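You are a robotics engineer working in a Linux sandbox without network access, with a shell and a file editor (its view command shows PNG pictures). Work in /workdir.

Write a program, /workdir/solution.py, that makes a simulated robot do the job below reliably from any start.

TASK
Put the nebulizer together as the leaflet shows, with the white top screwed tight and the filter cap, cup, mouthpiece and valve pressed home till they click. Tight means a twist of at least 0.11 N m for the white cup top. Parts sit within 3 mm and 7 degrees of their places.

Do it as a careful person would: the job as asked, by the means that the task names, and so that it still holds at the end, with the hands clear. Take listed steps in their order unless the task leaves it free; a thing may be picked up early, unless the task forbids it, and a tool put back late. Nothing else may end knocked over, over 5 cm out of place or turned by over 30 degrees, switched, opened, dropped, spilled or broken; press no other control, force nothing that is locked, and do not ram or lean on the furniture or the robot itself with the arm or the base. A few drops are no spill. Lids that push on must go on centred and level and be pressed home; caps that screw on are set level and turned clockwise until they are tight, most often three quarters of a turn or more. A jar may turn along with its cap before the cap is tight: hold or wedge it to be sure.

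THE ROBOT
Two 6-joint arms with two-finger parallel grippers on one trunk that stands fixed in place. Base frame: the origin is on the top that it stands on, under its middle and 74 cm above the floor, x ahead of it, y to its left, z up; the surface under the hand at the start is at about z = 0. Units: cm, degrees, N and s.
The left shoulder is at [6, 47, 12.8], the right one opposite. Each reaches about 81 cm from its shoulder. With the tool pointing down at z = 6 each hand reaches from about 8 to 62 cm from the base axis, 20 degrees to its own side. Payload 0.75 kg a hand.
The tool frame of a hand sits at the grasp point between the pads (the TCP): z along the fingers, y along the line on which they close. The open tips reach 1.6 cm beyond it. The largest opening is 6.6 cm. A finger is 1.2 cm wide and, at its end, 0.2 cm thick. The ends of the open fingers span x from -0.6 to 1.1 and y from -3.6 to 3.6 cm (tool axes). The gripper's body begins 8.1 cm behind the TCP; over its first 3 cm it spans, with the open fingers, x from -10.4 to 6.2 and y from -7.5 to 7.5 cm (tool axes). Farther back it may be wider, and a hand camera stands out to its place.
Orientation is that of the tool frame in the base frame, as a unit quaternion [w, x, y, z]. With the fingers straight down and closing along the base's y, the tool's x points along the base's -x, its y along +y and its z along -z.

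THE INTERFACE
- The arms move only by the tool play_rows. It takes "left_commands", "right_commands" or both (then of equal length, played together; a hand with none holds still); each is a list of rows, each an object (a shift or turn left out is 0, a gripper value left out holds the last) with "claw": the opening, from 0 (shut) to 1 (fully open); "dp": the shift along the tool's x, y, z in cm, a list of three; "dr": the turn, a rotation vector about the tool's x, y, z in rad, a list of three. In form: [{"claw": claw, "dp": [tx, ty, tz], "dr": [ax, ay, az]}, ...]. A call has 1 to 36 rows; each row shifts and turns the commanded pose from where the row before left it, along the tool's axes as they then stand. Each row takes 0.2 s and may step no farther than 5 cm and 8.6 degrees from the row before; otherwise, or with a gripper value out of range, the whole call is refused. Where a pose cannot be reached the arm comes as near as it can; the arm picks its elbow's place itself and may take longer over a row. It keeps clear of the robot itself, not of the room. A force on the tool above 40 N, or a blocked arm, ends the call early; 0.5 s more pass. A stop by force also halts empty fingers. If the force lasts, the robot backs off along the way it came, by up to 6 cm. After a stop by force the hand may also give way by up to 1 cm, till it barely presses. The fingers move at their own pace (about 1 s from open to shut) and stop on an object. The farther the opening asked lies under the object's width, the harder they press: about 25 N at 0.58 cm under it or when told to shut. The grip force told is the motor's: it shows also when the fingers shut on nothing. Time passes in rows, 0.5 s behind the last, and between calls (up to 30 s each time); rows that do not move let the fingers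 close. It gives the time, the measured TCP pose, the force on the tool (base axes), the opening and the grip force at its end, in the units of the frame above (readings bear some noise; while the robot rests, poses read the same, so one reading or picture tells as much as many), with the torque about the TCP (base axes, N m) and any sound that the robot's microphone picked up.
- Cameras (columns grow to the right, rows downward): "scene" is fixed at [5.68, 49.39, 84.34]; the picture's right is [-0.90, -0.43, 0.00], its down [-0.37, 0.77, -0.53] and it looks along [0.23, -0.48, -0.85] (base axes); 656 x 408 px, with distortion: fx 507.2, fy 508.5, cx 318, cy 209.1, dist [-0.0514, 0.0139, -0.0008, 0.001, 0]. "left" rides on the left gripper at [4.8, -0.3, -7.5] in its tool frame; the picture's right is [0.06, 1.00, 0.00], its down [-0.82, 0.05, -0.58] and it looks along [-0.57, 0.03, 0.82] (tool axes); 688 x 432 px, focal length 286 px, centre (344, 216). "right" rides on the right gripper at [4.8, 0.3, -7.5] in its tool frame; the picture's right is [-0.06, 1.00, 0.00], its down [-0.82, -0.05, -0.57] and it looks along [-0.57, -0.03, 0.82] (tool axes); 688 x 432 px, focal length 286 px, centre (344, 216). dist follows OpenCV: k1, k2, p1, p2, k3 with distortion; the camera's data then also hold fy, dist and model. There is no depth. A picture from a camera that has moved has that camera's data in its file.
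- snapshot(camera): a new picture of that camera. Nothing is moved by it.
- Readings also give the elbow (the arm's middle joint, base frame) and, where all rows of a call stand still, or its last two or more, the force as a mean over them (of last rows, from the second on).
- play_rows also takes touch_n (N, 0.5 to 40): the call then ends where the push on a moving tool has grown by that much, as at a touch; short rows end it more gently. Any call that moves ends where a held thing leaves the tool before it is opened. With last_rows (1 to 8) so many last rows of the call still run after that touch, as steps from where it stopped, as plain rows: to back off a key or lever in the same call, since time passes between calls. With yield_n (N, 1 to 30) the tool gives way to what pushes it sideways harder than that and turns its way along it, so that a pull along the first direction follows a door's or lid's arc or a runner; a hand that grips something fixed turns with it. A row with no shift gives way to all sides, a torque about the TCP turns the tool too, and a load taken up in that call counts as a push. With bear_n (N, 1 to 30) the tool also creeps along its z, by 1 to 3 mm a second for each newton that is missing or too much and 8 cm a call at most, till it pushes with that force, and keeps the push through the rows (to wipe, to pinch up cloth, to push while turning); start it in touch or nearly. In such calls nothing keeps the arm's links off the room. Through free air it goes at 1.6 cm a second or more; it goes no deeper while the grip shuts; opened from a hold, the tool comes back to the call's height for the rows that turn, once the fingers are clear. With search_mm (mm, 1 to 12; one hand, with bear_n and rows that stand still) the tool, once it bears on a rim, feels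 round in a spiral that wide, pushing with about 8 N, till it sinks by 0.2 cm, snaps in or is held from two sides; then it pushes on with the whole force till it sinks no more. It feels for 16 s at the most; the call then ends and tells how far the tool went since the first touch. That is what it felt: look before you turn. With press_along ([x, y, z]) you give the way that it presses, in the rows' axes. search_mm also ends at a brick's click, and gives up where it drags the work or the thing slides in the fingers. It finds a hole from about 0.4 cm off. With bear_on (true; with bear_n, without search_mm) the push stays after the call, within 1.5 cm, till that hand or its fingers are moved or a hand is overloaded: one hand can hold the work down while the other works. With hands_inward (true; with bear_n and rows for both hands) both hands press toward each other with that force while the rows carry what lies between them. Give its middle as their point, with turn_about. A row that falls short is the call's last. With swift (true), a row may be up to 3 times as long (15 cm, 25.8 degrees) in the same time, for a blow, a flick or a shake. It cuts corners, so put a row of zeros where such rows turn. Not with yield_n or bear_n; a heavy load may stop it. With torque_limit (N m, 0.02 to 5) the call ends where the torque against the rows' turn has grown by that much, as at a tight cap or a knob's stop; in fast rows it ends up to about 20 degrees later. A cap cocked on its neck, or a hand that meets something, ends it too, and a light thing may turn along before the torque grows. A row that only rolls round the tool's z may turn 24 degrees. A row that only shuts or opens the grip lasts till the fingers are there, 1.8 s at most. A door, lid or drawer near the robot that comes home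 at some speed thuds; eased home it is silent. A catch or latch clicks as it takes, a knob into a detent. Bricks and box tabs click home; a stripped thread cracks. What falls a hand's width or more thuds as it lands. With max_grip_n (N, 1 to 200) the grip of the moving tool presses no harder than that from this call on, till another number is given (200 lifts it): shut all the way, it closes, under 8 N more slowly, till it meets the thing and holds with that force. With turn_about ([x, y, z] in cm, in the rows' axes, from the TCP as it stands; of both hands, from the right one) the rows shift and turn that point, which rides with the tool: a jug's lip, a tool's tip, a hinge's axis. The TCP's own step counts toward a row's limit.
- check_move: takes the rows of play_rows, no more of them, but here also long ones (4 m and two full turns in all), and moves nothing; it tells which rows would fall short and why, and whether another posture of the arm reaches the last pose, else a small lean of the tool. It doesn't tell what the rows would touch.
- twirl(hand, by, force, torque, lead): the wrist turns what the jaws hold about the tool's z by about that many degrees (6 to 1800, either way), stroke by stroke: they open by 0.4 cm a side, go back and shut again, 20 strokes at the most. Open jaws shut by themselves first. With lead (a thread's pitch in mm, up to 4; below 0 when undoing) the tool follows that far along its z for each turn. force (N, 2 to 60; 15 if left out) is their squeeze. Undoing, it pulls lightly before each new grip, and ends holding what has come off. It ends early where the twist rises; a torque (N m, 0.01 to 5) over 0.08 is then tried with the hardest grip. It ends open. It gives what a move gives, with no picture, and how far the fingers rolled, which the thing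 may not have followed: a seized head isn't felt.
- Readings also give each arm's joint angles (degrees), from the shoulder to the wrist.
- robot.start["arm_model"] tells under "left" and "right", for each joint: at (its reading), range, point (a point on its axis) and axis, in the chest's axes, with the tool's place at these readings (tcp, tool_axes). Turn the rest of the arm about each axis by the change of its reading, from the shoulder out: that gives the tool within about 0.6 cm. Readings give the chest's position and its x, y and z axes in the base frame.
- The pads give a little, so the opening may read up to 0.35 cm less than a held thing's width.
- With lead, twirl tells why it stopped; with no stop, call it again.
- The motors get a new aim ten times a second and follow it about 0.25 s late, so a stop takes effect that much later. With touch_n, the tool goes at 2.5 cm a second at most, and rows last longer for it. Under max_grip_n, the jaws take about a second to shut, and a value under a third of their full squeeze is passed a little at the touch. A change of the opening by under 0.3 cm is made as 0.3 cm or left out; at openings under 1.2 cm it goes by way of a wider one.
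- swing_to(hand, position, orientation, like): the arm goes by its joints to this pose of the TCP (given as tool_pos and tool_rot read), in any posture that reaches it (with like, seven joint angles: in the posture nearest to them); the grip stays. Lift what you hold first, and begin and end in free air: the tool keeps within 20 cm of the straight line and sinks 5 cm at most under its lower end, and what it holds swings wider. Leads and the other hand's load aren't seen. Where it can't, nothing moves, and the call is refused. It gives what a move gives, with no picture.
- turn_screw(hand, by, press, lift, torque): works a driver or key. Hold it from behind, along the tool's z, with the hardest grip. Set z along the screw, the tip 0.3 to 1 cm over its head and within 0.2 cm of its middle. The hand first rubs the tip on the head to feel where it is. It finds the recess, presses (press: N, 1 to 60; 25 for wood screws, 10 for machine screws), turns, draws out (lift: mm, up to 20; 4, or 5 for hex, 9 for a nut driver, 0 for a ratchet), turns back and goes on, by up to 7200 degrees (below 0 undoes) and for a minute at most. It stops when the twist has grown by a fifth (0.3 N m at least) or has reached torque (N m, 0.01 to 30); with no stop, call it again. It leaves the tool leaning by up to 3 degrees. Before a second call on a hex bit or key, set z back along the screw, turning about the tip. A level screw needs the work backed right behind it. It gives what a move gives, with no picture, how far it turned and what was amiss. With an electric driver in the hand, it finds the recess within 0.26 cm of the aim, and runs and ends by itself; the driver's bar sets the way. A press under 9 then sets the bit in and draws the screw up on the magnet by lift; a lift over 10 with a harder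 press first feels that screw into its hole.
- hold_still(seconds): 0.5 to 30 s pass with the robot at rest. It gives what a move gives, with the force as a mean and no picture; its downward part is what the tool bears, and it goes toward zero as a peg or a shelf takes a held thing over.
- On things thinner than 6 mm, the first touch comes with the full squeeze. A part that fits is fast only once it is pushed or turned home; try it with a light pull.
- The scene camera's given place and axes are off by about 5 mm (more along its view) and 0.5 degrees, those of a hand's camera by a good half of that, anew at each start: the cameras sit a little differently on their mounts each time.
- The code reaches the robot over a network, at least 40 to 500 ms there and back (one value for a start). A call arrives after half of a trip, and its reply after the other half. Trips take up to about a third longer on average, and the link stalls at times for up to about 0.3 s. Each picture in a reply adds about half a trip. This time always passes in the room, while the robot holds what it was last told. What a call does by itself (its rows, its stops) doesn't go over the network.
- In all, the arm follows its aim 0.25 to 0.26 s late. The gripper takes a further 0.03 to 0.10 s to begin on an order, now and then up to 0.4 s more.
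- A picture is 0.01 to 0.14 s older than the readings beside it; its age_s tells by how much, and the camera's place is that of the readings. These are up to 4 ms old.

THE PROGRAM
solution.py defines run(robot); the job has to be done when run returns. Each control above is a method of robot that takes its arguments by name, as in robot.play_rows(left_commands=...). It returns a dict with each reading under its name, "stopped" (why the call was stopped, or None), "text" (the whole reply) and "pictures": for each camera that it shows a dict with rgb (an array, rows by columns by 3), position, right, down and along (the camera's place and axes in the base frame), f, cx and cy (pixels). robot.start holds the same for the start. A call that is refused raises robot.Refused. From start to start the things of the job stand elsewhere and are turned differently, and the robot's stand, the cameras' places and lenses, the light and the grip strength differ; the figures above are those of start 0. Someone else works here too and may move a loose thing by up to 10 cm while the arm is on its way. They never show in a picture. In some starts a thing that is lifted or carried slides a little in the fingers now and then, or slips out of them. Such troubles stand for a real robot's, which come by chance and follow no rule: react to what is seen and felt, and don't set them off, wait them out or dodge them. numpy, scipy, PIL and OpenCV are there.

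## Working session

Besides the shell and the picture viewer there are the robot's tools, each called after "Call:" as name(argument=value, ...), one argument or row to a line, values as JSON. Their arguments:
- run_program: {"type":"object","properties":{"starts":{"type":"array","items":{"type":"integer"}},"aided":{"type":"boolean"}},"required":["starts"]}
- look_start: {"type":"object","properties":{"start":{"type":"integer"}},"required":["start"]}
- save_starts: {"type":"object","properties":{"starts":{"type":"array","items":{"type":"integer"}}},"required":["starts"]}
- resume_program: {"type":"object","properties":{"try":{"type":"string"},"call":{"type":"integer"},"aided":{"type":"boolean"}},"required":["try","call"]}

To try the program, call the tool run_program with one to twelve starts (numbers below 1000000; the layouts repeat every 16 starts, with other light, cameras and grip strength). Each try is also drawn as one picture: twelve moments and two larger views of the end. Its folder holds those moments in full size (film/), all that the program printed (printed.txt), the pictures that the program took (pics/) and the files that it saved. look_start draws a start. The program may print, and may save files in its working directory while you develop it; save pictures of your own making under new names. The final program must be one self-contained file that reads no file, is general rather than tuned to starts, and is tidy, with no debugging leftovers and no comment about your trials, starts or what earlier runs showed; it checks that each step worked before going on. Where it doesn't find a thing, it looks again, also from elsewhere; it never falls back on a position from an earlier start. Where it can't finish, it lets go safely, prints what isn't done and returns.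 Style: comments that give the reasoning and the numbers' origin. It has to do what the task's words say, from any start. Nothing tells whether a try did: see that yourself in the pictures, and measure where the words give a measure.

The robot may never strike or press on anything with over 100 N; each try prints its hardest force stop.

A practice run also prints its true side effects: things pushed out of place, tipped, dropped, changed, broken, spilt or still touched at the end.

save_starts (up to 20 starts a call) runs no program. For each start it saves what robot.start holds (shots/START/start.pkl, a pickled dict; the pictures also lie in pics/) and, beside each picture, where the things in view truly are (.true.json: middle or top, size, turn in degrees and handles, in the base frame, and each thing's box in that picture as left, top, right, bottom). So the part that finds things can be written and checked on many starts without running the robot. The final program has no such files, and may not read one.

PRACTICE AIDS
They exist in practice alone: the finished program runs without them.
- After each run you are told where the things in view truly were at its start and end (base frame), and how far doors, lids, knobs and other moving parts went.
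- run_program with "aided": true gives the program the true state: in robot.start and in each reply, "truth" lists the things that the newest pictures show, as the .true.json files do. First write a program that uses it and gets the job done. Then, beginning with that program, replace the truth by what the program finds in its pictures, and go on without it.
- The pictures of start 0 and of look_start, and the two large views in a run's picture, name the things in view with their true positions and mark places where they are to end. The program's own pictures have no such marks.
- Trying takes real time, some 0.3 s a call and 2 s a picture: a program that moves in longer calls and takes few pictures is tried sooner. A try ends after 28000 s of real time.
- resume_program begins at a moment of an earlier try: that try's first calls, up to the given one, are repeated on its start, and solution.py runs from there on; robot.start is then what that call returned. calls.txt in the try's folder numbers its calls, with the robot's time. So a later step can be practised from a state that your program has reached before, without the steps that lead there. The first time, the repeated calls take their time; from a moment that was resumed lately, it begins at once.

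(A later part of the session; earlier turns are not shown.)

```bash
cd /workdir && cat src/10_geometry.py src/20_shape.py src/30_models.py
```

```text
import copy
from collections import namedtuple

import cv2
import numpy as np
from scipy.spatial.transform import Rotation

UP = np.array([0.0, 0.0, 1.0])


# --------------------------------------------------------------------------
# Geometry. Poses are 4 x 4 matrices; lengths are in cm, angles in degrees.
# --------------------------------------------------------------------------

def shift(x, y, z):
    pose = np.eye(4)
    pose[:3, 3] = x, y, z
    return pose


def turn(axis, degrees):
    """A turn about "x", "y" or "z"."""
    i, j = {"x": (1, 2), "y": (2, 0), "z": (0, 1)}[axis]
    cos, sin = np.cos(np.radians(degrees)), np.sin(np.radians(degrees))
    pose = np.eye(4)
    pose[i, i], pose[i, j], pose[j, i], pose[j, j] = cos, -sin, sin, cos
    return pose


def inverse(pose):
    result = np.eye(4)
    result[:3, :3] = pose[:3, :3].T
    result[:3, 3] = -pose[:3, :3].T @ pose[:3, 3]
    return result


def carry(pose, points):
    return np.asarray(points, float) @ pose[:3, :3].T + pose[:3, 3]


def nudged(pose, step):
    """The pose shifted by step[:3] and turned about its origin by step[3:]."""
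    result = pose.copy()
    result[:3, :3] = Rotation.from_rotvec(step[3:], degrees=True).as_matrix() @ pose[:3, :3]
    result[:3, 3] += step[:3]
    return result


def step_between(first, second):
    """The step for which nudged(first, step) is second."""
    turned = Rotation.from_matrix(second[:3, :3] @ first[:3, :3].T)
    return np.r_[second[:3, 3] - first[:3, 3], turned.as_rotvec(degrees=True)]


def heading(vector):
    return float(np.degrees(np.arctan2(vector[1], vector[0])))


def tilt_of(pose):
    return float(np.degrees(np.arccos(np.clip(pose[2, 2], -1, 1))))


def wrapped(angle, period=360.0):
    return (angle + period / 2) % period - period / 2


def unit(vectors):
    return vectors / (np.linalg.norm(vectors, axis=-1, keepdims=True) + 1e-12)


# --------------------------------------------------------------------------
# Models of the things: the edges that they show and the solids that hide edges.
# --------------------------------------------------------------------------

# How an edge looks: a channel of View, and whether that channel is higher (1)
# or lower (-1) inside the edge than outside it; 0 allows either.
BRIGHT, DARK, EITHER = (0, 1), (0, -1), (0, 0)
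BLUE, ORANGE, GREEN, GRAY = (1, 1), (1, -1), (2, 1), (3, 1)


def loop(radius, core, spacing):
    """Points and outward normals round a rectangle of half sizes `core`,
    grown by `radius`: a circle if the core is 0, a rectangle if the radius is."""
    points, normals = [], []
    for quarter in range(4):
        out, along = turn("z", 90 * quarter)[:3, :2].T
        depth, length = core if quarter % 2 == 0 else core[::-1]
        count = int(2 * length / spacing)
        for share in (np.arange(count) + 0.5) / max(count, 1):
            points.append(out * (depth + radius) + along * length * (2 * share - 1))
            normals.append(out)
        count = int(np.ceil(1.5 * radius / spacing))
        for angle in (np.arange(count) + 0.5) / max(count, 1) * np.pi / 2:
            normal = out * np.cos(angle) + along * np.sin(angle)
            points.append(out * depth + along * length + normal * radius)
            normals.append(normal)
    return np.array(points), np.array(normals)


class Shape:
    """A thing in its own frame: origin in the middle of its foot, z up. A part that is
    round but for its last edge has a period: the turn after which that edge repeats."""

    def __init__(self):
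        self.edges, self.tubes, self.boxes = [], [], []
        self.period = None

    def with_edges(self, edges):
        shape = Shape()
        shape.edges, shape.tubes, shape.boxes = edges, self.tubes, self.boxes
        return shape

    def rim(self, z, radius, look, side="all", at=(0, 0), core=(0, 0), hole=False,
            spacing=0.16):
        """A level edge. It may count only where its wall faces the eye ("near")
        or faces away ("far"). A "crease" is a near edge whose wall is seen
        broadly enough to be told from the wall's other edge."""
        points, normals = loop(radius, core, spacing)
        points = points + (*at, z)
        normals = -normals if hole else normals
        tangents = np.cross(UP, normals)
        low, high = {"all": (-2, 2), "near": (0, 2), "far": (-2, 0), "crease": (0.17, 2)}[side]

        def seen_from(eye):
            facing = np.sum(unit(eye - points) * normals, 1)
            return points, tangents, normals, (facing > low) & (facing <= high)
        self.edges.append((seen_from, look))

    def line(self, first, last, outward, look, spacing=0.16):
        first, last = np.array(first, float), np.array(last, float)
        count = int(np.ceil(np.linalg.norm(last - first) / spacing))
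        points = first + np.outer((np.arange(count) + 0.5) / count, last - first)
        fixed = (points, np.tile(unit(last - first), (count, 1)),
                 np.tile(np.array(outward, float), (count, 1)), np.ones(count, bool))
        self.edges.append((lambda eye: fixed, look))

    def flanks(self, low, high, radius, look, at=(0, 0)):
        """The two outlines of an upright cylinder."""
        count = int(np.ceil((high - low) / 0.25))
        heights = np.tile(low + (np.arange(count) + 0.5) / count * (high - low), 2)

        def seen_from(eye):
            offset = eye[:2] - at
            distance = np.hypot(*offset)
            spread = np.arccos(radius / max(distance, radius))
            angles = np.arctan2(offset[1], offset[0]) + np.repeat([spread, -spread], count)
            normals = np.c_[np.cos(angles), np.sin(angles), np.zeros(2 * count)]
            points = normals * radius + (*at, 0) + np.outer(heights, UP)
            broad = distance > radius + 0.1 * abs(eye[2] - high)
            return points, np.tile(UP, (2 * count, 1)), normals, np.full(2 * count, broad)
        self.edges.append((seen_from, look))

    def shoulder(self, z, radius, core, rounding, look, spacing):
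        """The outline of a rounded upper edge whose middle line lies at z."""
        middles, outward = loop(radius, core, spacing)
        tangents = np.cross(UP, outward)

        def seen_from(eye):
            level, height = np.sum((eye - middles) * outward, 1), eye[2] - z
            angle = np.arctan2(height, level) - np.arccos(
                np.minimum(rounding / np.hypot(level, height), 1))
            normals = outward * np.cos(angle)[:, None] + np.outer(np.sin(angle), UP)
            return middles + z * UP + rounding * normals, tangents, normals, angle > 0.05
        self.edges.append((seen_from, look))

    def stub(self, root, end, look, count=12):
        """The outline of a convex stub between two rings of points."""
        middle, tangents = end.mean(0), unit(np.roll(end, -1, 0) - np.roll(end, 1, 0))
        outward = unit(end - middle)
        walls = np.cross(np.roll(end, -1, 0) - end, end - root)
        walls *= np.sign(walls[0] @ outward[0])
        face = unit(np.cross(outward[0], tangents[0]))
        face *= np.sign(face @ (end[0] - root[0]))
        shares = np.tile((np.arange(count) + 0.5) / count, 2)[:, None]

        def seen_from(eye):
            facing = np.sum((eye - end) * walls, 1) > 0
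            change = facing.astype(int) - np.roll(facing, 1)
            at = np.repeat([change.argmax(), change.argmin()], count)
            return (np.r_[end, root[at] + shares * (end - root)[at]],
                    np.r_[tangents, unit(end - root)[at]], np.r_[outward + face, outward[at]],
                    np.r_[facing != ((eye - middle) @ face > 0), change[at] != 0])
        self.edges.append((seen_from, look))

    def tube(self, low, high, inner, outer, at=(0, 0)):
        self.tubes.append((low, high, inner, outer, np.array(at, float)))

    def box(self, low, high):
        self.boxes.append((np.array(low, float), np.array(high, float)))

    def outline(self, eye):
        """Points, tangents, outward normals, whether each counts, and its look."""
        pieces = [(*piece, np.tile(look, (len(piece[0]), 1)))
                  for piece, look in ((seen_from(eye), look) for seen_from, look in self.edges)]
        return [np.concatenate(column) for column in zip(*pieces)]

    def hides(self, eye, points, grow):
        """Which points lie behind the solids, these being grown by `grow`."""
        rays = eye - points + 1e-9
        hidden = np.zeros(len(points), bool)
        for low, high in self.boxes:
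            ends = np.stack([(low - grow - points) / rays, (high + grow - points) / rays])
            hidden |= np.maximum(ends.min(0).max(1), 0) < np.minimum(ends.max(0).min(1), 1)
        for low, high, inner, outer, at in self.tubes:
            ends = (np.array([[low - grow], [high + grow]]) - points[:, 2]) / rays[:, 2]
            enter, leave = np.maximum(ends.min(0), 0), np.minimum(ends.max(0), 1)
            flat, way = points[:, :2] - at, rays[:, :2]
            closest = np.clip(-np.sum(flat * way, 1) / np.sum(way * way, 1), enter, leave)
            radii = np.linalg.norm(flat + way * np.stack([closest, enter, leave])[..., None], axis=2)
            hidden |= (enter < leave) & (radii[0] < outer + grow) & (radii.max(0) > inner - grow)
        return hidden

    def distance(self, points):
        """How far the nearest of the points is from the solids; tubes count as full."""
        gaps = [np.maximum(low - points, points - high) for low, high in self.boxes]
        gaps += [np.c_[np.linalg.norm(points[:, :2] - at, axis=1) - outer,
                       np.maximum(low - points[:, 2], points[:, 2] - high)]
                 for low, high, _, outer, at in self.tubes]
        return min((np.linalg.norm(np.maximum(gap, 0), axis=1).min() for gap in gaps), default=99.0)


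# The finger on the tool's +y side, with its pad at y = 0: its outline as the hand's
# camera sees it, from the root of the pad over the tip to the back of the knuckle.
FINGER_OUTLINE = np.array([
    (-3.85, 1.01, -9.0), (-0.18, 0.03, 1.6), (0.79, 0.03, 1.6), (0.79, 0.16, 1.6),
    (1.57, 1.7, -2.0), (1.75, 2.0, -3.2), (1.75, 9.0, -3.2), (1.75, 9.0, -9.0)])


def fingers_shape(width):
    shape = Shape()
    for side in (1, -1):
        root, far, near, outer, back = (FINGER_OUTLINE[:5] + (0, width / 2, 0)) * (1, side, 1)
        shape.line(far, (far + root) / 2, (0, -side, 0), DARK)
        shape.line(far, near, UP, DARK, spacing=0.08)
        shape.line(outer, back, (1, 0, 0), DARK)
    return shape


def compressor_shape(deck=7.81, hx=8.48, hy=6.48, rounding=1.06, base=0.65, bx=8.47, by=6.48, sx=3.5, sy=0.0, so=1.845, si=1.45, st=9.08,
                     sit=8.88, fx=-4.5, fy=0.0, fo=1.29, fi=0.96, ft=8.68, fit=8.48, dot=0.37):
    shape = Shape()
    core = (hx - rounding, hy - rounding)
    shape.shoulder(deck - rounding, 0, core, rounding, BRIGHT, 0.29)
    shape.rim(base, 0.5, BLUE, "crease", core=(bx - 0.5, by - 0.5), spacing=0.47)
    shape.box((-core[0], -core[1], 0), (*core, deck))
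    shape.box((-hx + 0.1, -hy + 0.1, base + 0.1), (hx - 0.1, hy - 0.1, deck - rounding))
    at = (sx, sy)
    shape.rim(st, 0, DARK, "far", at, (so, so), spacing=0.17)
    shape.rim(st, 0, BRIGHT, "crease", at, (so, so), spacing=0.17)
    shape.rim(deck, 0, DARK, "near", at, (so, so), spacing=0.17)
    shape.rim(sit, 0, DARK, "far", at, (si, si), hole=True, spacing=0.17)
    shape.rim(deck, 0, DARK, "near", at, (si, si), hole=True, spacing=0.17)
    shape.rim(deck, dot, DARK, at=at, spacing=0.1)
    for sign in (-1, 1):
        for inner, top in ((si, sit), (si + 0.15, st)):
            a, b = sorted((sign * inner, sign * so))
            shape.box((sx + a, sy - so, deck), (sx + b, sy + so, top))
            shape.box((sx - so, sy + a, deck), (sx + so, sy + b, top))
    at = (fx, fy)
    shape.rim(ft, fo, DARK, "far", at)
    shape.rim(ft, fo, BRIGHT, "crease", at)
    shape.rim(deck, fo, DARK, "near", at)
    shape.rim(fit, fi, DARK, "far", at, hole=True)
    shape.rim(deck, fi, DARK, "near", at, hole=True)
    shape.tube(deck, fit, fi, fo, at)
    shape.tube(deck, ft, fi + 0.12, fo, at)
    for x in (-6.3, -5.61, -5.23, -4.44, -3.9, -3.2):
        for side in (-1, 1):
            shape.line((x + 0.075 * side, -3.35, deck), (x + 0.075 * side, -2.65, deck), (side, 0, 0), DARK)
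    return shape


def tray_shape(half=8.485, corner=1.25, top=1.02, foot=8.44, footz=0.37):
    shape = Shape()
    shape.rim(top, corner, GRAY, "far", core=(half - corner,) * 2, spacing=0.3)
    shape.rim(footz, corner, GRAY, "near", core=(foot - corner,) * 2, spacing=0.3)
    return shape


def leaflet_shape():
    shape = Shape()
    shape.line((-21, -9.62, 0.45), (21, -9.62, 0.45), -UP, BRIGHT, 0.6)
    for side in (-1, 1):
        shape.line((side * 21, -9.62, 0.45), (side * 21, 5.3, 26.4), (side, 0, 0), BRIGHT, 0.6)
    for z in range(2, 27, 4):   # the sheet leans back by 30 degrees
        shape.box((-20.8, -9.6 + 0.575 * z, 0), (20.8, 9.6, z))
    return shape


def drum(shape, low, high, radius, look, crease=BRIGHT):
    shape.rim(high, radius, look, "far")
    shape.rim(high, radius, crease, "crease")
    shape.rim(low, radius, look, "near")
    shape.flanks(low, high, radius, look)
    shape.tube(low, high, -1, radius)


def filter_shape(r=0.905, h=2.0):
    shape = Shape()
    shape.rim(h, r, BRIGHT, spacing=0.1)
    shape.rim(0, r, EITHER, "crease")
    shape.flanks(0, h, r, EITHER)
    shape.tube(0, h, -1, r)
    return shape


def squeezed_filter_shape(width):
    """Between the fingers the felt is oval, and it lies in the hand's shadow."""
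    shape = Shape()
    oval = loop(0.9, (0, 0), 0.1)[0] * (1, min(width / 1.8, 1), 1)
    shape.stub(oval + UP, oval + 2 * UP, EITHER, 4)
    shape.stub(oval + UP, oval, EITHER, 4)
    shape.tube(0, 2, -1, 0.6)
    return shape


def cap_shape(r=1.645, h=2.3, low=0.04):
    shape = Shape()
    drum(shape, low, h, r, BLUE)
    return shape


def cup_shape(ro=2.08, ri=1.89, h=5.77, foot=1.28, floor=1.94, rb=2.09, sole=0.0):
    shape = Shape()
    shape.rim(h, ro, BRIGHT, "far")
    shape.rim(h, ri, BRIGHT, hole=True)
    shape.rim(floor, rb, EITHER, "crease")
    shape.flanks(floor, h - 1, rb, EITHER)
    square = loop(0.01, (foot, foot), 0.12)[0]
    shape.stub(square + floor * UP, square + sole * UP, DARK)
    shape.period = 90
    shape.tube(floor, h, ri, rb)
    shape.tube(floor, floor + 0.2, -1, rb)
    shape.box((-foot, -foot, 0), (foot, foot, floor))
    return shape


def baffle_shape(r0=1.19, h0=0.25, r1=0.7, h1=3.0, r2=0.57, h=4.9):
    shape = Shape()
    shape.rim(0.05, r0, GREEN, "near")
    shape.rim(h0, r0, GREEN, "far")
    shape.rim(h, r2, GREEN, spacing=0.1)
    shape.flanks(h1, h, r2, GREEN)
    shape.tube(0.05, h0, -1, r0)
    shape.tube(0, h1, -1, r1)
    shape.tube(0, h, -1, r2)
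    return shape


def top_shape(r=2.5, h0=1.4, ro=1.05, ri=0.858, h=3.4):
    shape = Shape()
    shape.rim(h0, r, BRIGHT)
    shape.rim(0, r, EITHER, "crease")
    shape.rim(h, ri, BRIGHT, hole=True, spacing=0.1)
    shape.tube(0, h0, -1, r)
    shape.tube(0, h, ri, ro)
    return shape


def mouthpiece_shape(ro=1.42, ri=1.16, h=4.48, y0=-1.2, z0=2.92, a0=0.93, b0=0.5, y1=-4.25, z1=2.92, a1=1.17, b1=0.72, lean=0.0):
    shape = Shape()
    shape.rim(h, ro, BRIGHT)
    shape.rim(h, ri, BRIGHT, hole=True)
    shape.rim(0, ro, EITHER, "crease")
    shape.flanks(0, h, ro, EITHER)
    circle = loop(1, (0, 0), 0.15)[0][:, [0, 2, 1]]
    shape.stub(circle * (a0, 0, b0) + (0, y0, z0), carry(turn("x", lean), circle * (a1, 0, b1)) + (0, y1, z1), BRIGHT, 16)
    shape.period = 360
    shape.tube(0, h, ri, ro)
    shape.box((-0.75, -4.2, 2.65), (0.75, -1.2, 3.2))
    return shape


def valve_shape(r=1.494, low=0.72, high=1.7, dot=0.82, h=1.85):
    shape = Shape()
    shape.rim(high, r, ORANGE, "far")
    shape.rim(low, r, ORANGE, "near")
    shape.flanks(low, high, r, ORANGE)
    shape.rim(h, dot, BLUE)
    shape.tube(low, high, -1, r)
    return shape
```

```bash
cd /workdir && cat src/35_parts.py src/40_vision.py
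```

```text
# base, seat: what the part goes on, and its place there.   entry: how far it sinks in.
# pinch, width, grip: the height and width at which it is held, and how hard (N).
# enough: the share of its edges that a picture must confirm.
Part = namedtuple("Part", "shape base seat entry height pinch width grip clicks enough")

PARTS = {   # in the leaflet's order
    "filter": Part(filter_shape(), "compressor", (-4.5, 0, 7.8), 0.9, 2.0, 1.4, 1.8, 6, False, 0.7),
    "cap": Part(cap_shape(), "compressor", (-4.5, 0, 7.8), 2.0, 2.45, 1.2, 3.3, 25, True, 0.7),
    "cup": Part(cup_shape(), "compressor", (3.5, 0, 7.8), 1.3, 5.8, 4.0, 4.2, 25, True, 0.55),
    "baffle": Part(baffle_shape(), "cup", (0, 0, 2.0), 3.8, 5.0, 4.3, 1.2, 15, False, 0.6),
    "top": Part(top_shape(), "cup", (0, 0, 4.6), 2.6, 3.4, 0.75, 5.0, 20, False, 0.7),
    "mouthpiece": Part(mouthpiece_shape(), "top", (0, 0, 1.4), 2.0, 4.5, 2.8, 2.85, 25, True, 0.6),
    "valve": Part(valve_shape(), "mouthpiece", (0, 0, 3.8), 0.7, 1.85, 1.2, 3.0, 25, True, 0.7),
}

FURNITURE = {"compressor": compressor_shape(), "leaflet": leaflet_shape(),
             "left tray": tray_shape(), "right tray": tray_shape()}


# --------------------------------------------------------------------------
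# Seeing: models are laid on the edges in a picture.
# --------------------------------------------------------------------------

class Body:
    """A shape at a pose."""

    def __init__(self, shape, pose):
        self.shape, self.pose = shape, pose


def sample(image, pixels):
    """Bilinear values of an image at an array (n, m, 2) of columns and rows."""
    return cv2.remap(image, pixels.astype(np.float32), None, cv2.INTER_LINEAR,
                     borderMode=cv2.BORDER_CONSTANT)


class View:
    """A hand camera's picture, and the pose that the camera is thought to have."""

    FAINT = 2.5   # grey levels per pixel; the grain stays below this after smoothing
    GLARE = 0.35  # px by which blur and overexposure may move an edge

    def __init__(self, picture, pose):
        self.rgb = picture["rgb"]
        self.focal, self.centre = picture["f"], np.array([picture["cx"], picture["cy"]]) - 0.5
        self.pose = pose
        red, green, blue = cv2.split(cv2.GaussianBlur(self.rgb.astype(np.float32), (0, 0), 0.8))
        # The last channel is a ratio, so that shadows on the table make no edge in it.
        self.channels = np.dstack([(red + green + blue) / 3, blue - red, green - (red + blue) / 2,
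                                   100 * np.log((blue + 8) / (red + 8))])
        self.free = np.zeros(self.rgb.shape[:2], np.float32)
        self.free[3:-3, 3:-3] = 1

    def project(self, points):
        local = carry(inverse(self.pose), points)
        depth = np.maximum(local[..., 2:], 0.1)
        return self.centre + self.focal * local[..., :2] / depth

    def edges_of(self, body, others=()):
        """The body's edge points that should be in sight: places, pixels, outward
        directions in the picture, pixels moved outward per cm, and looks."""
        eye = self.pose[:3, 3]
        own_eye = carry(inverse(body.pose), eye)
        points, tangents, normals, seen, looks = body.shape.outline(own_eye)
        seen = seen & ~body.shape.hides(own_eye, points, -0.02)
        points = carry(body.pose, points)
        for other in others:
            if other is not body:
                back = inverse(other.pose)
                seen &= ~other.shape.hides(carry(back, eye), carry(back, points), 0.12)
        pixels = self.project(points)
        depth = (points - eye) @ self.pose[:3, 2]
        seen &= (depth > 1) & (sample(self.free, pixels[None])[0] > 0.99)
        self.index = np.flatnonzero(seen)  #DEV
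        points, pixels, depth, looks = points[seen], pixels[seen], depth[seen], looks[seen]
        # An edge moves in the picture only as it leaves its plane through the eye.
        plane = np.cross(points - eye, tangents[seen] @ body.pose[:3, :3].T)
        plane *= np.sign(np.sum(plane * (normals[seen] @ body.pose[:3, :3].T), 1))[:, None]
        outward = plane @ self.pose[:3, :2]
        length = np.linalg.norm(outward, axis=1, keepdims=True) + 1e-9
        return points, pixels, outward / length, plane / length * self.focal / depth[:, None], looks

    def match(self, pixels, outward, looks, reach):
        """How far outward (px) the picture has such an edge, and a weight (0: none)."""
        if not len(pixels):
            return np.zeros(0), np.zeros(0)
        offsets = np.arange(-reach - 1, reach + 1.01, 0.5)
        line = pixels[:, None] + outward[:, None] * offsets[:, None]
        rows = np.arange(len(pixels))
        values = sample(self.channels, line)[rows, :, looks[:, 0]]
        fall = values[:, :-2] - values[:, 2:]
        fall = np.where(looks[:, 1:] == 0, np.abs(fall), fall * looks[:, 1:])
        before, middle, after = fall[:, :-2], fall[:, 1:-1], fall[:, 2:]
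        peak = (middle >= before) & (middle > after) & (middle > self.FAINT)
        peak &= sample(self.free, line)[:, 2:-2] > 0.99
        offsets = offsets[2:-2]
        merit = peak * np.sqrt(np.abs(middle)) * np.exp(-0.7 * (offsets / reach) ** 2)
        best = merit.argmax(1)
        before, middle, after = before[rows, best], middle[rows, best], after[rows, best]
        fine = 0.25 * (after - before) / np.maximum(2 * middle - before - after, 1e-6)
        weight = peak[rows, best] * np.clip(middle / (3 * self.FAINT), 0, 1)
        return np.where(weight > 0, offsets[best] + fine, 0), weight

    def agreement(self, body, others=(), within=1.2):
        """The share of the body's edge points in sight that the picture confirms,
        and their number."""
        _, pixels, outward, _, looks = self.edges_of(body, others)
        distance, weight = self.match(pixels, outward, looks, 2)
        found = int(np.sum((weight > 0) & (np.abs(distance) < within)))
        return found / max(len(pixels), 1), found

    def hide_fingers(self, tool, width):
        """Takes the fingers, with a margin, out of what counts as seen."""
        covered = np.zeros(self.free.shape, np.uint8)
        for side in (1, -1):
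            corners = (FINGER_OUTLINE + (0, width / 2, 0)) * (1, side, 1)
            pixels = self.project(carry(tool, corners))
            cv2.fillPoly(covered, [np.round(pixels).astype(np.int32)], 1)
        self.free[cv2.dilate(covered, np.ones((7, 7), np.uint8)) > 0] = 0

    def fit(self, body, doubt, others=()):
        """Moves the body till its edges lie on the picture's.

        `doubt` is the covariance of its present pose, as a step. Each round looks for
        edges within a shrinking reach and takes a robust least-squares step. A seventh
        unknown takes up the glare by which bright areas spread into dark ones.
        Returns the information (inverse covariance) that the edges gave."""
        root = np.diag(np.full(7, self.GLARE))
        root[:6, :6] = np.linalg.cholesky(doubt + 1e-10 * np.eye(6))
        first, moved = body.pose, np.zeros(7)
        reach, last_rounds = None, 2
        while last_rounds:
            points, pixels, outward, gain, looks = self.edges_of(body, others)
            if len(points) < 8:
                return np.zeros((6, 6))
            lever = points - body.pose[:3, 3]
            slopes = np.c_[gain, np.radians(np.cross(lever, gain)), looks[:, 1]]
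            rows = slopes @ root
            reach = (min(2.5 * np.median(np.linalg.norm(rows, axis=1)) + 2, 14)
                     if reach is None else max(0.68 * reach, 2))
            last_rounds -= reach == 2
            distances, weights = self.match(pixels, outward, looks, reach)
            distances = distances - rows[:, 6] * moved[6]
            step = np.zeros(7)
            for scale in np.geomspace(reach, max(reach / 5, 0.45), 6):
                # Neighbours along an edge err alike, so each counts for little.
                trust = 0.4 * weights / (1 + ((distances - rows @ step) / scale) ** 2)
                step = np.linalg.solve((rows.T * trust) @ rows + np.eye(7),
                                       (rows.T * trust) @ distances - moved)
            moved += step
            body.pose = nudged(first, root[:6] @ moved)
        full = (slopes.T * trust) @ slopes
        return full[:6, :6] - np.outer(full[6, :6], full[6, :6]) / (full[6, 6] + self.GLARE ** -2)

    def spin(self, body, others=()):
        """Turns a part about its axis till its one unround edge fits best."""
        detail = body.shape.with_edges(body.shape.edges[-1:])
        angles = np.arange(0, body.shape.period, 3)
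        shares = np.array([self.agreement(Body(detail, body.pose @ turn("z", angle)), others)[0]
                           for angle in angles])
        shares = (np.roll(shares, 1) + 2 * shares + np.roll(shares, -1)) / 4
        body.pose = body.pose @ turn("z", angles[shares.argmax()])
        return shares.max()

    def likely_poses(self, shape, stances, low, high, grid, blur, others=(), count=5):
        """The poses at which the shape's edges meet the picture's best, out of
        `stances` shifted over a grid (cm) that covers the level rectangle low..high."""
        soft = cv2.GaussianBlur(self.channels, (0, 0), blur)
        cells = 14   # a tile of so many grid cells is seen from nearly one direction
        ticks = (np.arange(cells) - (cells - 1) / 2) * grid
        offsets = np.array([(x, y, 0) for x in ticks for y in ticks])
        tile = cells * grid
        scored = []
        for x in np.arange(low[0] + tile / 2, high[0] + tile / 2, tile):
            for y in np.arange(low[1] + tile / 2, high[1] + tile / 2, tile):
                for stance in stances:
                    body = Body(shape, shift(x, y, 0) @ stance)
                    points, _, outward, _, looks = self.edges_of(body, others)
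                    if len(points) < 25:
                        continue
                    some = np.linspace(0, len(points) - 1, min(len(points), 130)).astype(int)
                    pixels = self.project(points[some, None] + offsets)
                    across = outward[some, None] * blur
                    fall = sample(soft, pixels - across) - sample(soft, pixels + across)
                    fall, sign = fall[np.arange(len(some)), :, looks[some, 0]], looks[some, 1:]
                    fall = np.where(sign == 0, np.abs(fall) - self.FAINT, fall * sign)
                    score = np.mean(np.tanh(fall / 12) * sample(self.free, pixels), axis=0)
                    scored.append((score.max() * len(points) ** 0.5,
                                   shift(*offsets[score.argmax()]) @ body.pose))
        return [pose for _, pose in sorted(scored, key=lambda entry: -entry[0])[:count]]
```

```bash
cd /workdir && cat src/50_arm.py src/70_plan.py
```

```text
# --------------------------------------------------------------------------
# The arms.
# --------------------------------------------------------------------------

class Trouble(Exception):
    """A step did not go as it should."""


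class Arm:
    """One arm. Poses given to it and taken from it are true ones: `errors`, which
    the World keeps up to date from the pictures, tell how they differ from readings."""

    # Standard deviations of the errors, from the robot's description: six joint
    # offsets, the sag of six joints under the hand's weight, the shoulder's place,
    # the camera's step on its mount, and a step of the tool that these leave over.
    ERRORS = np.r_[0.7, 0.8, 0.8, 2.5, 2.5, 2.5, 0.01, 0.6, 0.8, 0.5, 0.8, 0.01, 0.6, 0.3, 0.15,
                   0.3, 0.3, 0.3, 0.3, 0.3, 0.3, 0.025, 0.025, 0.025, 0.08, 0.08, 0.1]
    MOUNT, REST = slice(15, 21), slice(21, 27)
    # Degrees by which friction keeps each joint behind its command.
    FRICTION = np.array([0.1, 0.8, 0.35, 0.15, 0.25, 0.2])
    STIFFNESS = np.array([43, 265, 227, 10, 45, 10])   # N m per rad

    def __init__(self, robot, side):
        self.robot, self.side = robot, side
        model = robot.start["arm_model"][side]
        joints = [0, 1, 3, 4, 5, 6]   # the third of the seven listed is rigid
        points = np.array(model["point"])[joints] + robot.start["chest position"]
        tool = shift(*np.add(model["tcp"], robot.start["chest position"]))
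        tool[:3, :3] = Rotation.from_matrix(np.transpose(model["tool_axes"])).as_matrix()
        self.limits = np.array(model["range"])[joints] + (4, -4)
        self.mirror = np.sign(model["axis"][0][2])
        self.shoulder = points[1]
        links = np.diff([points[1], points[2], points[4], tool[:3, 3]], axis=0)
        self.upper, self.fore, self.hand = np.linalg.norm(links, axis=1)
        self.crank = np.degrees(np.arccos(links[0, 2] / self.upper)) * np.sign(
            links[0, :2] @ links[1, :2]) - model["at"][1]
        self.mount = inverse(tool) @ camera_pose(robot.start["pictures"][side])
        self.errors = np.zeros(len(self.ERRORS))
        self.heard = ""
        self.load = None   # the Body in the fingers, in the tool's frame
        self.lag = np.zeros(6)
        self.read(robot.start)
        self.aim = self.joints.copy()

    def chain(self, joints):
        """The tool's pose by the readings, and each joint's axis and a point on it."""
        swung = shift(*self.shoulder) @ turn("z", self.mirror * joints[0])
        elbow = swung @ turn("y", joints[1] + self.crank) @ shift(0, 0, self.upper)
        wrist = (elbow @ turn("y", joints[2] - self.crank - 90) @ shift(self.fore, 0, 0)
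                 @ turn("x", self.mirror * joints[3]))
        tool = (wrist @ turn("y", joints[4] + 90) @ turn("z", self.mirror * joints[5])
                @ shift(0, 0, self.hand))
        axes = np.array([self.mirror * UP, swung[:3, 1], swung[:3, 1], self.mirror * wrist[:3, 0],
                         wrist[:3, 1], self.mirror * tool[:3, 2]])
        return tool, axes, np.array([swung, swung, elbow, wrist, wrist, wrist])[:, :3, 3]

    def unchain(self, tool):
        """The joints that read as this tool pose; the elbow is straight if it is too far."""
        wrist = tool[:3, 3] - self.hand * tool[:3, 2] - self.shoulder
        span = min(np.linalg.norm(wrist), self.upper + self.fore - 1e-6)
        lean = np.degrees(np.arctan2(np.hypot(wrist[0], wrist[1]), wrist[2]))
        at_shoulder, at_wrist = (
            np.degrees(np.arccos(np.clip((near ** 2 + span ** 2 - far ** 2) / (2 * near * span), -1, 1)))
            for near, far in ((self.upper, self.fore), (self.fore, self.upper)))
        second = lean - at_shoulder - self.crank
        forearm = turn("z", heading(wrist)) @ turn("y", lean + at_wrist - 90)
        local = forearm[:3, :3].T @ tool[:3, :3]
        return np.array([
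            self.mirror * heading(wrist), second, lean + at_wrist - second,
            self.mirror * heading((-local[2, 2], local[1, 2])),
            np.degrees(np.arccos(np.clip(local[0, 2], -1, 1))),
            self.mirror * heading((-local[0, 0], local[0, 1]))])

    def true_tool(self, joints, errors):
        tool, axes, points = self.chain(joints)
        # The hand's weight acts some 12 cm behind the TCP; 50 cm is a usual lever.
        load = -np.cross(axes, carry(tool, (0, 0, -12)) - points)[:, 2] / 50
        tool = self.chain(joints + errors[:6] + errors[6:12] * load)[0]
        return nudged(shift(*errors[12:15]) @ tool, errors[self.REST])

    def true_camera(self, errors):
        return self.true_tool(self.joints, errors) @ nudged(self.mount, errors[self.MOUNT])

    @property
    def tool(self):
        return self.true_tool(self.joints, self.errors)

    def joints_for(self, tool):
        """The joint readings at which the tool truly has this pose."""
        read = tool
        for _ in range(3):
            read = nudged(read, step_between(self.true_tool(self.unchain(read), self.errors), tool))
        return self.unchain(read)

    def can_hold(self, joints, bend=14):
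        """Whether the joints are in range, with the elbow and the wrist bent enough
        to move the tool in any direction."""
        return bool(np.all((joints > self.limits[:, 0]) & (joints < self.limits[:, 1]))
                    and min(joints[2] - self.crank, joints[4]) > bend)

    def read(self, reply):
        w, x, y, z = reply[self.side + "_tool_rot"]
        tool = shift(*reply[self.side + "_tool_pos"])
        tool[:3, :3] = Rotation.from_quat([x, y, z, w]).as_matrix()
        self.joints = self.unchain(tool)
        self.width = reply[self.side + "_width"]
        self.reply = reply

    def play(self, rows, **options):
        reply = self.robot.play_rows(**{self.side + "_commands": rows}, **options)
        self.read(reply)
        self.heard += reply["text"]
        return reply

    def send(self, aims, rest=1, **options):
        """Moves the command through these joint angles, a row for each."""
        rows = []
        for aim in aims:
            step = step_between(np.eye(4), inverse(self.chain(self.aim)[0]) @ self.chain(aim)[0])
            rows.append({"dp": step[:3].tolist(), "dr": np.radians(step[3:]).tolist()})
            self.aim = aim
        rows += [{}] * rest
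        for first in range(0, len(rows), 36):
            reply = self.play(rows[first:first + 36], **options)
            if reply["stopped"]:   # the robot then takes the measured pose as its command
                self.aim, self.lag = self.joints, np.zeros(6)
                break
        return reply["stopped"]

    def follow(self, path, free=True, **options):
        """Takes the joints along a path. The command leads each joint by its friction.
        In free air, where the joints came to rest tells where the command stands,
        which the robot does not report."""
        if free:
            self.aim = self.aim + 0.6 * (self.joints + self.lag - self.aim)
        aims, before = [], self.joints
        for joints in path:
            self.lag = np.clip(self.lag + 6 * (joints - before), -self.FRICTION, self.FRICTION)
            aims.append(joints + self.lag)
            before = joints
        return self.send(aims, **options)

    def line(self, first, last, pace):
        """Joints along the straight line between two poses, `pace` cm apart at most."""
        step = step_between(first, last)
        count = int(max(np.linalg.norm(step[:3]) / pace, np.linalg.norm(step[3:]) / 5)) + 1
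        path = [self.joints_for(nudged(first, step * k / count)) for k in range(1, count + 1)]
        if not self.can_hold(path[-1], bend=3):
            raise Trouble(f"the {self.side} arm cannot reach far enough")
        return path

    def move(self, pose, pace=1.0, free=True):
        if self.follow(self.line(self.tool, pose, pace), free):
            raise Trouble(f"the {self.side} hand met something")

    def raised(self, pose, height):
        """The pose at that height or above, drawn in as far as the arm's length asks."""
        pose = shift(0, 0, max(height - pose[2, 3], 0)) @ pose
        inward = shift(*unit((self.shoulder - pose[:3, 3]) * (1, 1, 0)))
        for _ in range(20):
            if self.joints_for(pose)[2] - self.crank > 10:
                break
            pose = inward @ pose
        return pose

    def travel(self, pose, height):
        """Rises, swings over joint by joint, which keeps each in its range, and sinks."""
        first, last = self.raised(self.tool, height), self.raised(pose, height)
        start, end = self.joints_for(first), self.joints_for(last)
        stations = [self.tool, first]
        for joints in np.linspace(start, end, int(np.abs(end - start).max() / 15) + 2)[1:]:
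            stations.append(self.raised(self.true_tool(joints, self.errors), height))
        stations.append(pose)
        path = [joints for here, there in zip(stations, stations[1:])
                for joints in self.line(here, there, 2.2)]
        if self.follow(path):
            raise Trouble(f"the {self.side} arm met something on its way")

    def push(self, newtons):
        """Bears down harder by about that much. Each joint is wound up by just its share,
        since a command that merely lies lower would push along the fingers instead.
        Returns the upward force that the motors then show."""
        tool, axes, points = self.chain(self.joints)
        torques = -np.cross(axes, carry(tool, PINCH) - points)[:, 2] * newtons / 100
        more = np.degrees(torques / self.STIFFNESS)
        if self.send([self.aim + more / 2, self.aim + more], rest=3):
            return 40.0
        return self.reply[self.side + "_mean force"][2]

    def relax(self):
        """Brings the command back to where the joints are."""
        self.lag = np.zeros(6)
        self.send(np.linspace(self.aim, self.joints, 4)[1:])

    def jaws(self, width, **options):
        self.play([{"claw": float(np.clip(width / WIDEST, 0, 1))}, {}], **options)


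PINCH = np.array([0.25, 0.0, 1.5])   # where the fingertips hold a thing, in the tool's frame
WIDEST = 6.6


def camera_pose(picture):
    pose = shift(*picture["position"])
    axes = np.transpose([picture["right"], picture["down"], picture["along"]])
    pose[:3, :3] = Rotation.from_matrix(axes).as_matrix()
    return pose


# --------------------------------------------------------------------------
# Choosing how to hold the hand.
# --------------------------------------------------------------------------

def lattice(xs, ys, zs):
    return np.array([(x, y, z) for x in xs for y in ys for z in zs], float)


# Points on the gripper's body and the wrist, from the robot's description.
PALM = np.r_[lattice(np.linspace(-10.4, 6.2, 8), np.linspace(-7.5, 7.5, 7), (-8.1, -11.5)),
             lattice((-4, 0, 4), (-4, 0, 4), (-15, -19, -23))]
# Points on one finger, with its pad at y = 0.
FINGER = np.concatenate([np.linspace(FINGER_OUTLINE[first], last, 6) for first, last in (
    (1, (-3.5, 2.0, -8.1)), (2, (1.75, 0.5, -3.2)), (3, (2.5, 4.0, -8.1)))])


def hand_at(point, yaw, pitch):
    """The tool's pose with the fingertips at the point, the camera looking along `yaw`,
    and the fingers leaning that way from straight down by `pitch`."""
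    return shift(*point) @ turn("z", yaw) @ turn("y", 180 - pitch) @ shift(*-PINCH)


def upright(pose):
    return shift(*pose[:3, 3]) @ turn("z", heading(pose[:, 0]))


def awkwardness(world, arm, tool, width, rise=0.0, skip=()):
    """A cost for holding the tool there and lifting it by `rise`; infinite if the arm
    can't, or if the hand would touch anything (the fingers: anything but `skip`)."""
    high = shift(0, 0, rise) @ tool
    if np.linalg.norm(carry(high, (0, 0, -arm.hand)) - arm.shoulder) > arm.upper + arm.fore + 2:
        return np.inf
    palm = carry(tool, PALM)
    # The robot's trunk stands on the origin, and the trays' pegs are 2 cm high.
    room = min(world.clearance(palm), np.hypot(*palm[:, :2].T).min() - 7, palm[:, 2].min() - 2)
    fingers = np.concatenate([(FINGER + (0, width / 2, 0)) * (1, side, 1) for side in (1, -1)])
    gap = world.clearance(carry(tool, fingers), skip)
    if room < 0.8 or gap < 0.35:
        return np.inf
    postures = np.array([arm.joints_for(tool), arm.joints_for(high)])
    if not all(arm.can_hold(joints) for joints in postures) or np.ptp(postures, axis=0).max() > 60:
        return np.inf
    elbow, wrist = postures[:, 2].min() - arm.crank, postures[:, 4].min()
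    return (2 / room ** 2 + 0.3 / gap ** 2 + (20 / elbow) ** 2 + (15 / wrist) ** 2
            + np.sum((postures[0, [3, 4, 5]] / (100, 150, 150)) ** 4))


def best_grasp(world, name, source, places):
    """The cheapest way to take the part from `source` to one of `places`:
    cost, arm, the tool's pose in the part's frame, and the place, turned as need be."""
    part, options = PARTS[name], [(np.inf, None, None, None)]
    width = min(part.width + 1.6, WIDEST)
    yaws = np.arange(0, 360, 10)
    if name == "mouthpiece":   # the spout has to pass between the fingers
        yaws = yaws[np.abs(wrapped(yaws, 180)) <= 20]
    turns = yaws[None, :] - yaws[:, None]
    barred = np.where(turns % (part.shape.period or 10), np.inf, 0)
    for pitch in (0, 10, -10, 20, -20, 28, 36, 44):
        leaning = (pitch / 22) ** 2
        if leaning > min(option[0] for option in options):
            break
        grasps = [hand_at((0, 0, part.pinch), yaw, pitch) for yaw in yaws]
        for arm in world.arms:
            taking = np.array([awkwardness(world, arm, source @ grasp, width, 3, [name])
                               for grasp in grasps])
            if taking.min() == np.inf:
                continue
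            for place in places:
                giving = np.array([awkwardness(world, arm, place @ grasp, width, part.entry + 1,
                                               [name, part.base, "filter"]) for grasp in grasps])
                costs = leaning + taking[:, None] + giving + barred
                take, give = np.unravel_index(costs.argmin(), costs.shape)
                options.append((costs.min(), arm, grasps[take], place @ turn("z", turns[take, give])))
    return min(options, key=lambda option: option[0])
```

```bash
cd /workdir && cat src/60_world.py
```

```text
# --------------------------------------------------------------------------
# What is known: one Kalman filter over the arms' errors and the things' poses.
# --------------------------------------------------------------------------

def spread(*deviations):
    return np.diag(np.square(deviations))


class World:
    def __init__(self, robot, arms, shapes):
        self.robot, self.arms, self.shapes = robot, arms, shapes
        self.things = {}
        self.slots, size = {}, 0
        for key, length in [(arm, len(Arm.ERRORS)) for arm in arms] + [(name, 6) for name in shapes]:
            self.slots[key] = np.arange(size, size + length)
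            size += length
        self.doubt = np.zeros((size, size))
        for arm in arms:
            self.renew(self.slots[arm], Arm.ERRORS)

    def renew(self, slots, deviations):
        """Makes these unknowns independent of all that was seen so far."""
        self.doubt[slots, :] = 0
        self.doubt[:, slots] = 0
        self.doubt[slots, slots] = np.square(deviations)

    def put(self, name, pose, deviations):
        self.things[name] = Body(self.shapes[name], pose)
        self.renew(self.slots[name], deviations)

    def put_on(self, name, base, pose, deviations):
        """Like put, for a thing whose pose is known only with respect to its base."""
        self.put(name, pose, np.zeros(6))
        lever = lever_of(pose[:3, 3] - self.things[base].pose[:3, 3])
        self.doubt[self.slots[name], :] = lever @ self.doubt[self.slots[base], :]
        self.doubt[:, self.slots[name]] = self.doubt[:, self.slots[base]] @ lever.T
        self.loosen([name], deviations)

    def loosen(self, names, deviations):
        """Allows for these things having been moved as one, about the first."""
        slopes = np.zeros((len(self.doubt), 6))
        for name in names:
            slopes[self.slots[name]] = lever_of(
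                self.things[name].pose[:3, 3] - self.things[names[0]].pose[:3, 3])
        self.doubt += slopes @ spread(*deviations) @ slopes.T

    def clearance(self, points, skip=()):
        return min((thing.shape.distance(carry(inverse(thing.pose), points))
                    for name, thing in self.things.items() if name not in skip), default=99.0)

    def view(self, arm, pressing=False):
        picture = self.robot.snapshot(camera=arm.side)["pictures"][arm.side]
        arm.joints = arm.unchain(camera_pose(picture) @ inverse(arm.mount))
        arm.errors[Arm.REST] = 0
        self.renew(self.slots[arm][Arm.REST], Arm.ERRORS[Arm.REST] * (8 if pressing else 1))
        view = View(picture, arm.true_camera(arm.errors))
        view.hide_fingers(arm.tool, arm.width)
        return view

    def update(self, slopes, doubt, step, information):
        """Takes in a fit that moved a pose by `step` under the prior `doubt`;
        `slopes` tells how that pose depends on the unknowns."""
        cross = self.doubt @ slopes.T
        change = cross @ np.linalg.solve(doubt, step)
        self.doubt -= cross @ np.linalg.solve(np.eye(6) + information @ doubt, information) @ cross.T
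        self.doubt = (self.doubt + self.doubt.T) / 2
        for arm in self.arms:
            arm.errors += change[self.slots[arm]]
        for name, thing in self.things.items():
            thing.pose = nudged(thing.pose, change[self.slots[name]])

    def find_mount(self, arm, picture):
        """Finds how the camera sits on the hand from the fingers in its picture."""
        view = View(picture, nudged(arm.mount, arm.errors[Arm.MOUNT]))
        # The fingers are nearly black; capping the brightness blanks other edges.
        light = view.channels[..., 0]
        np.minimum(light, 0.6 * np.percentile(light, 75), out=light)
        slopes = np.zeros((6, len(self.doubt)))
        slopes[:, self.slots[arm][Arm.MOUNT]] = -lever_of(-view.pose[:3, 3])
        doubt = slopes @ self.doubt @ slopes.T + spread(0.02, 0.02, 0.04, 0.15, 0.15, 0.15)
        shape, fits = fingers_shape(arm.width), []
        for start in view.likely_poses(shape, [shift(0, 0, z) for z in (-0.6, -0.3, 0, 0.3, 0.6)],
                                       (-1.05, -1.05), (1, 1), 0.15, 4, count=3):
            fingers = Body(shape, start)
            information = view.fit(fingers, doubt)
            fits.append((view.agreement(fingers)[0], fingers.pose, information))
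        share, pose, information = max(fits, key=lambda fit: fit[0])
        if share > 0.75:
            self.update(slopes, doubt, step_between(np.eye(4), pose), information)
        return share

    def prior(self, arm, view, name):
        """How the thing's apparent pose in the view depends on the unknowns, and its
        covariance. The models' own faults add to that, more so from far away."""
        camera = np.transpose([step_between(view.pose, arm.true_camera(arm.errors + 0.01 * one))
                               for one in np.eye(len(arm.errors))]) / 0.01
        away = self.things[name].pose[:3, 3] - view.pose[:3, 3]
        slopes = np.zeros((6, len(self.doubt)))
        slopes[:, self.slots[name]] = np.eye(6)
        slopes[:, self.slots[arm]] = -lever_of(away) @ camera
        faults = spread(0.015, 0.015, 0.03, 0.15, 0.15, 0.1) * max(away @ away / 15 ** 2, 1) ** 1.5
        return slopes, slopes @ self.doubt @ slopes.T + faults

    def observe(self, arm, view, name, hiding=(), enough=0.6):
        """Fits the thing where it is expected. Returns the share of its edges that the
        picture confirms, or None if too little of it is in sight; a good fit is taken in."""
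        thing = self.things[name]
        others = [*(body for body in self.things.values() if body is not thing), *hiding]
        if len(view.edges_of(thing, others)[0]) < 30:
            return None
        slopes, doubt = self.prior(arm, view, name)
        seen = Body(thing.shape, thing.pose)
        information = view.fit(seen, doubt, others)
        share = view.agreement(seen, others)[0]
        step = step_between(thing.pose, seen.pose)
        self.chi = step @ np.linalg.solve(doubt, step)  #DEV
        if step @ np.linalg.solve(doubt, step) > 40:   # far beyond chance for six unknowns
            return 0.0
        if share >= enough:
            self.update(slopes, doubt, step, information)
            view.pose = arm.true_camera(arm.errors)
        return share

    def search(self, arm, view, name, stances, low, high, grid, blur, enough, hiding=()):
        """Looks for the thing all over the level rectangle low..high and takes it in."""
        self.things.pop(name, None)
        others = [*self.things.values(), *hiding]
        shape, fits = self.shapes[name], []
        plain = shape.with_edges(shape.edges[:-1]) if shape.period else shape
        loose = (max(grid, 0.3), max(grid, 0.3), 0.25 if grid < 0.5 else 0.03, 0.05, 0.05, 6)
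        for start in view.likely_poses(plain, stances, low, high, grid, blur, others, 8):
            self.put(name, start, loose)
            doubt = self.prior(arm, view, name)[1]
            seen = Body(plain, start)
            view.fit(seen, doubt, others)
            if shape.period:
                seen.shape = shape
                view.spin(seen, others)
                start = start @ turn("z", heading((inverse(start) @ seen.pose)[:, 0]))
                view.fit(seen, doubt, others)
            share, found = view.agreement(seen, others)
            # A thing that is partly hidden could be mistaken for much else.
            possible = shape.outline(carry(inverse(seen.pose), view.pose[:3, 3]))[3].sum()
            fits.append((min(share, 1.6 * found / possible), start))
        self.things.pop(name, None)
        share, start = max(fits, key=lambda fit: fit[0], default=(0, None))
        log('   search', name, round(share, 2), None if start is None else start[:3, 3])  #DEV
        if share >= enough:
            self.put(name, start, loose)
            self.observe(arm, view, name, hiding, enough)
        return share >= enough


def lever_of(away):
    """Turns a step about one point into the same motion about a point `away` from it."""
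    matrix = np.eye(6)
    matrix[:3, 3:] = np.radians(np.cross(np.eye(3), away)).T
    return matrix
```

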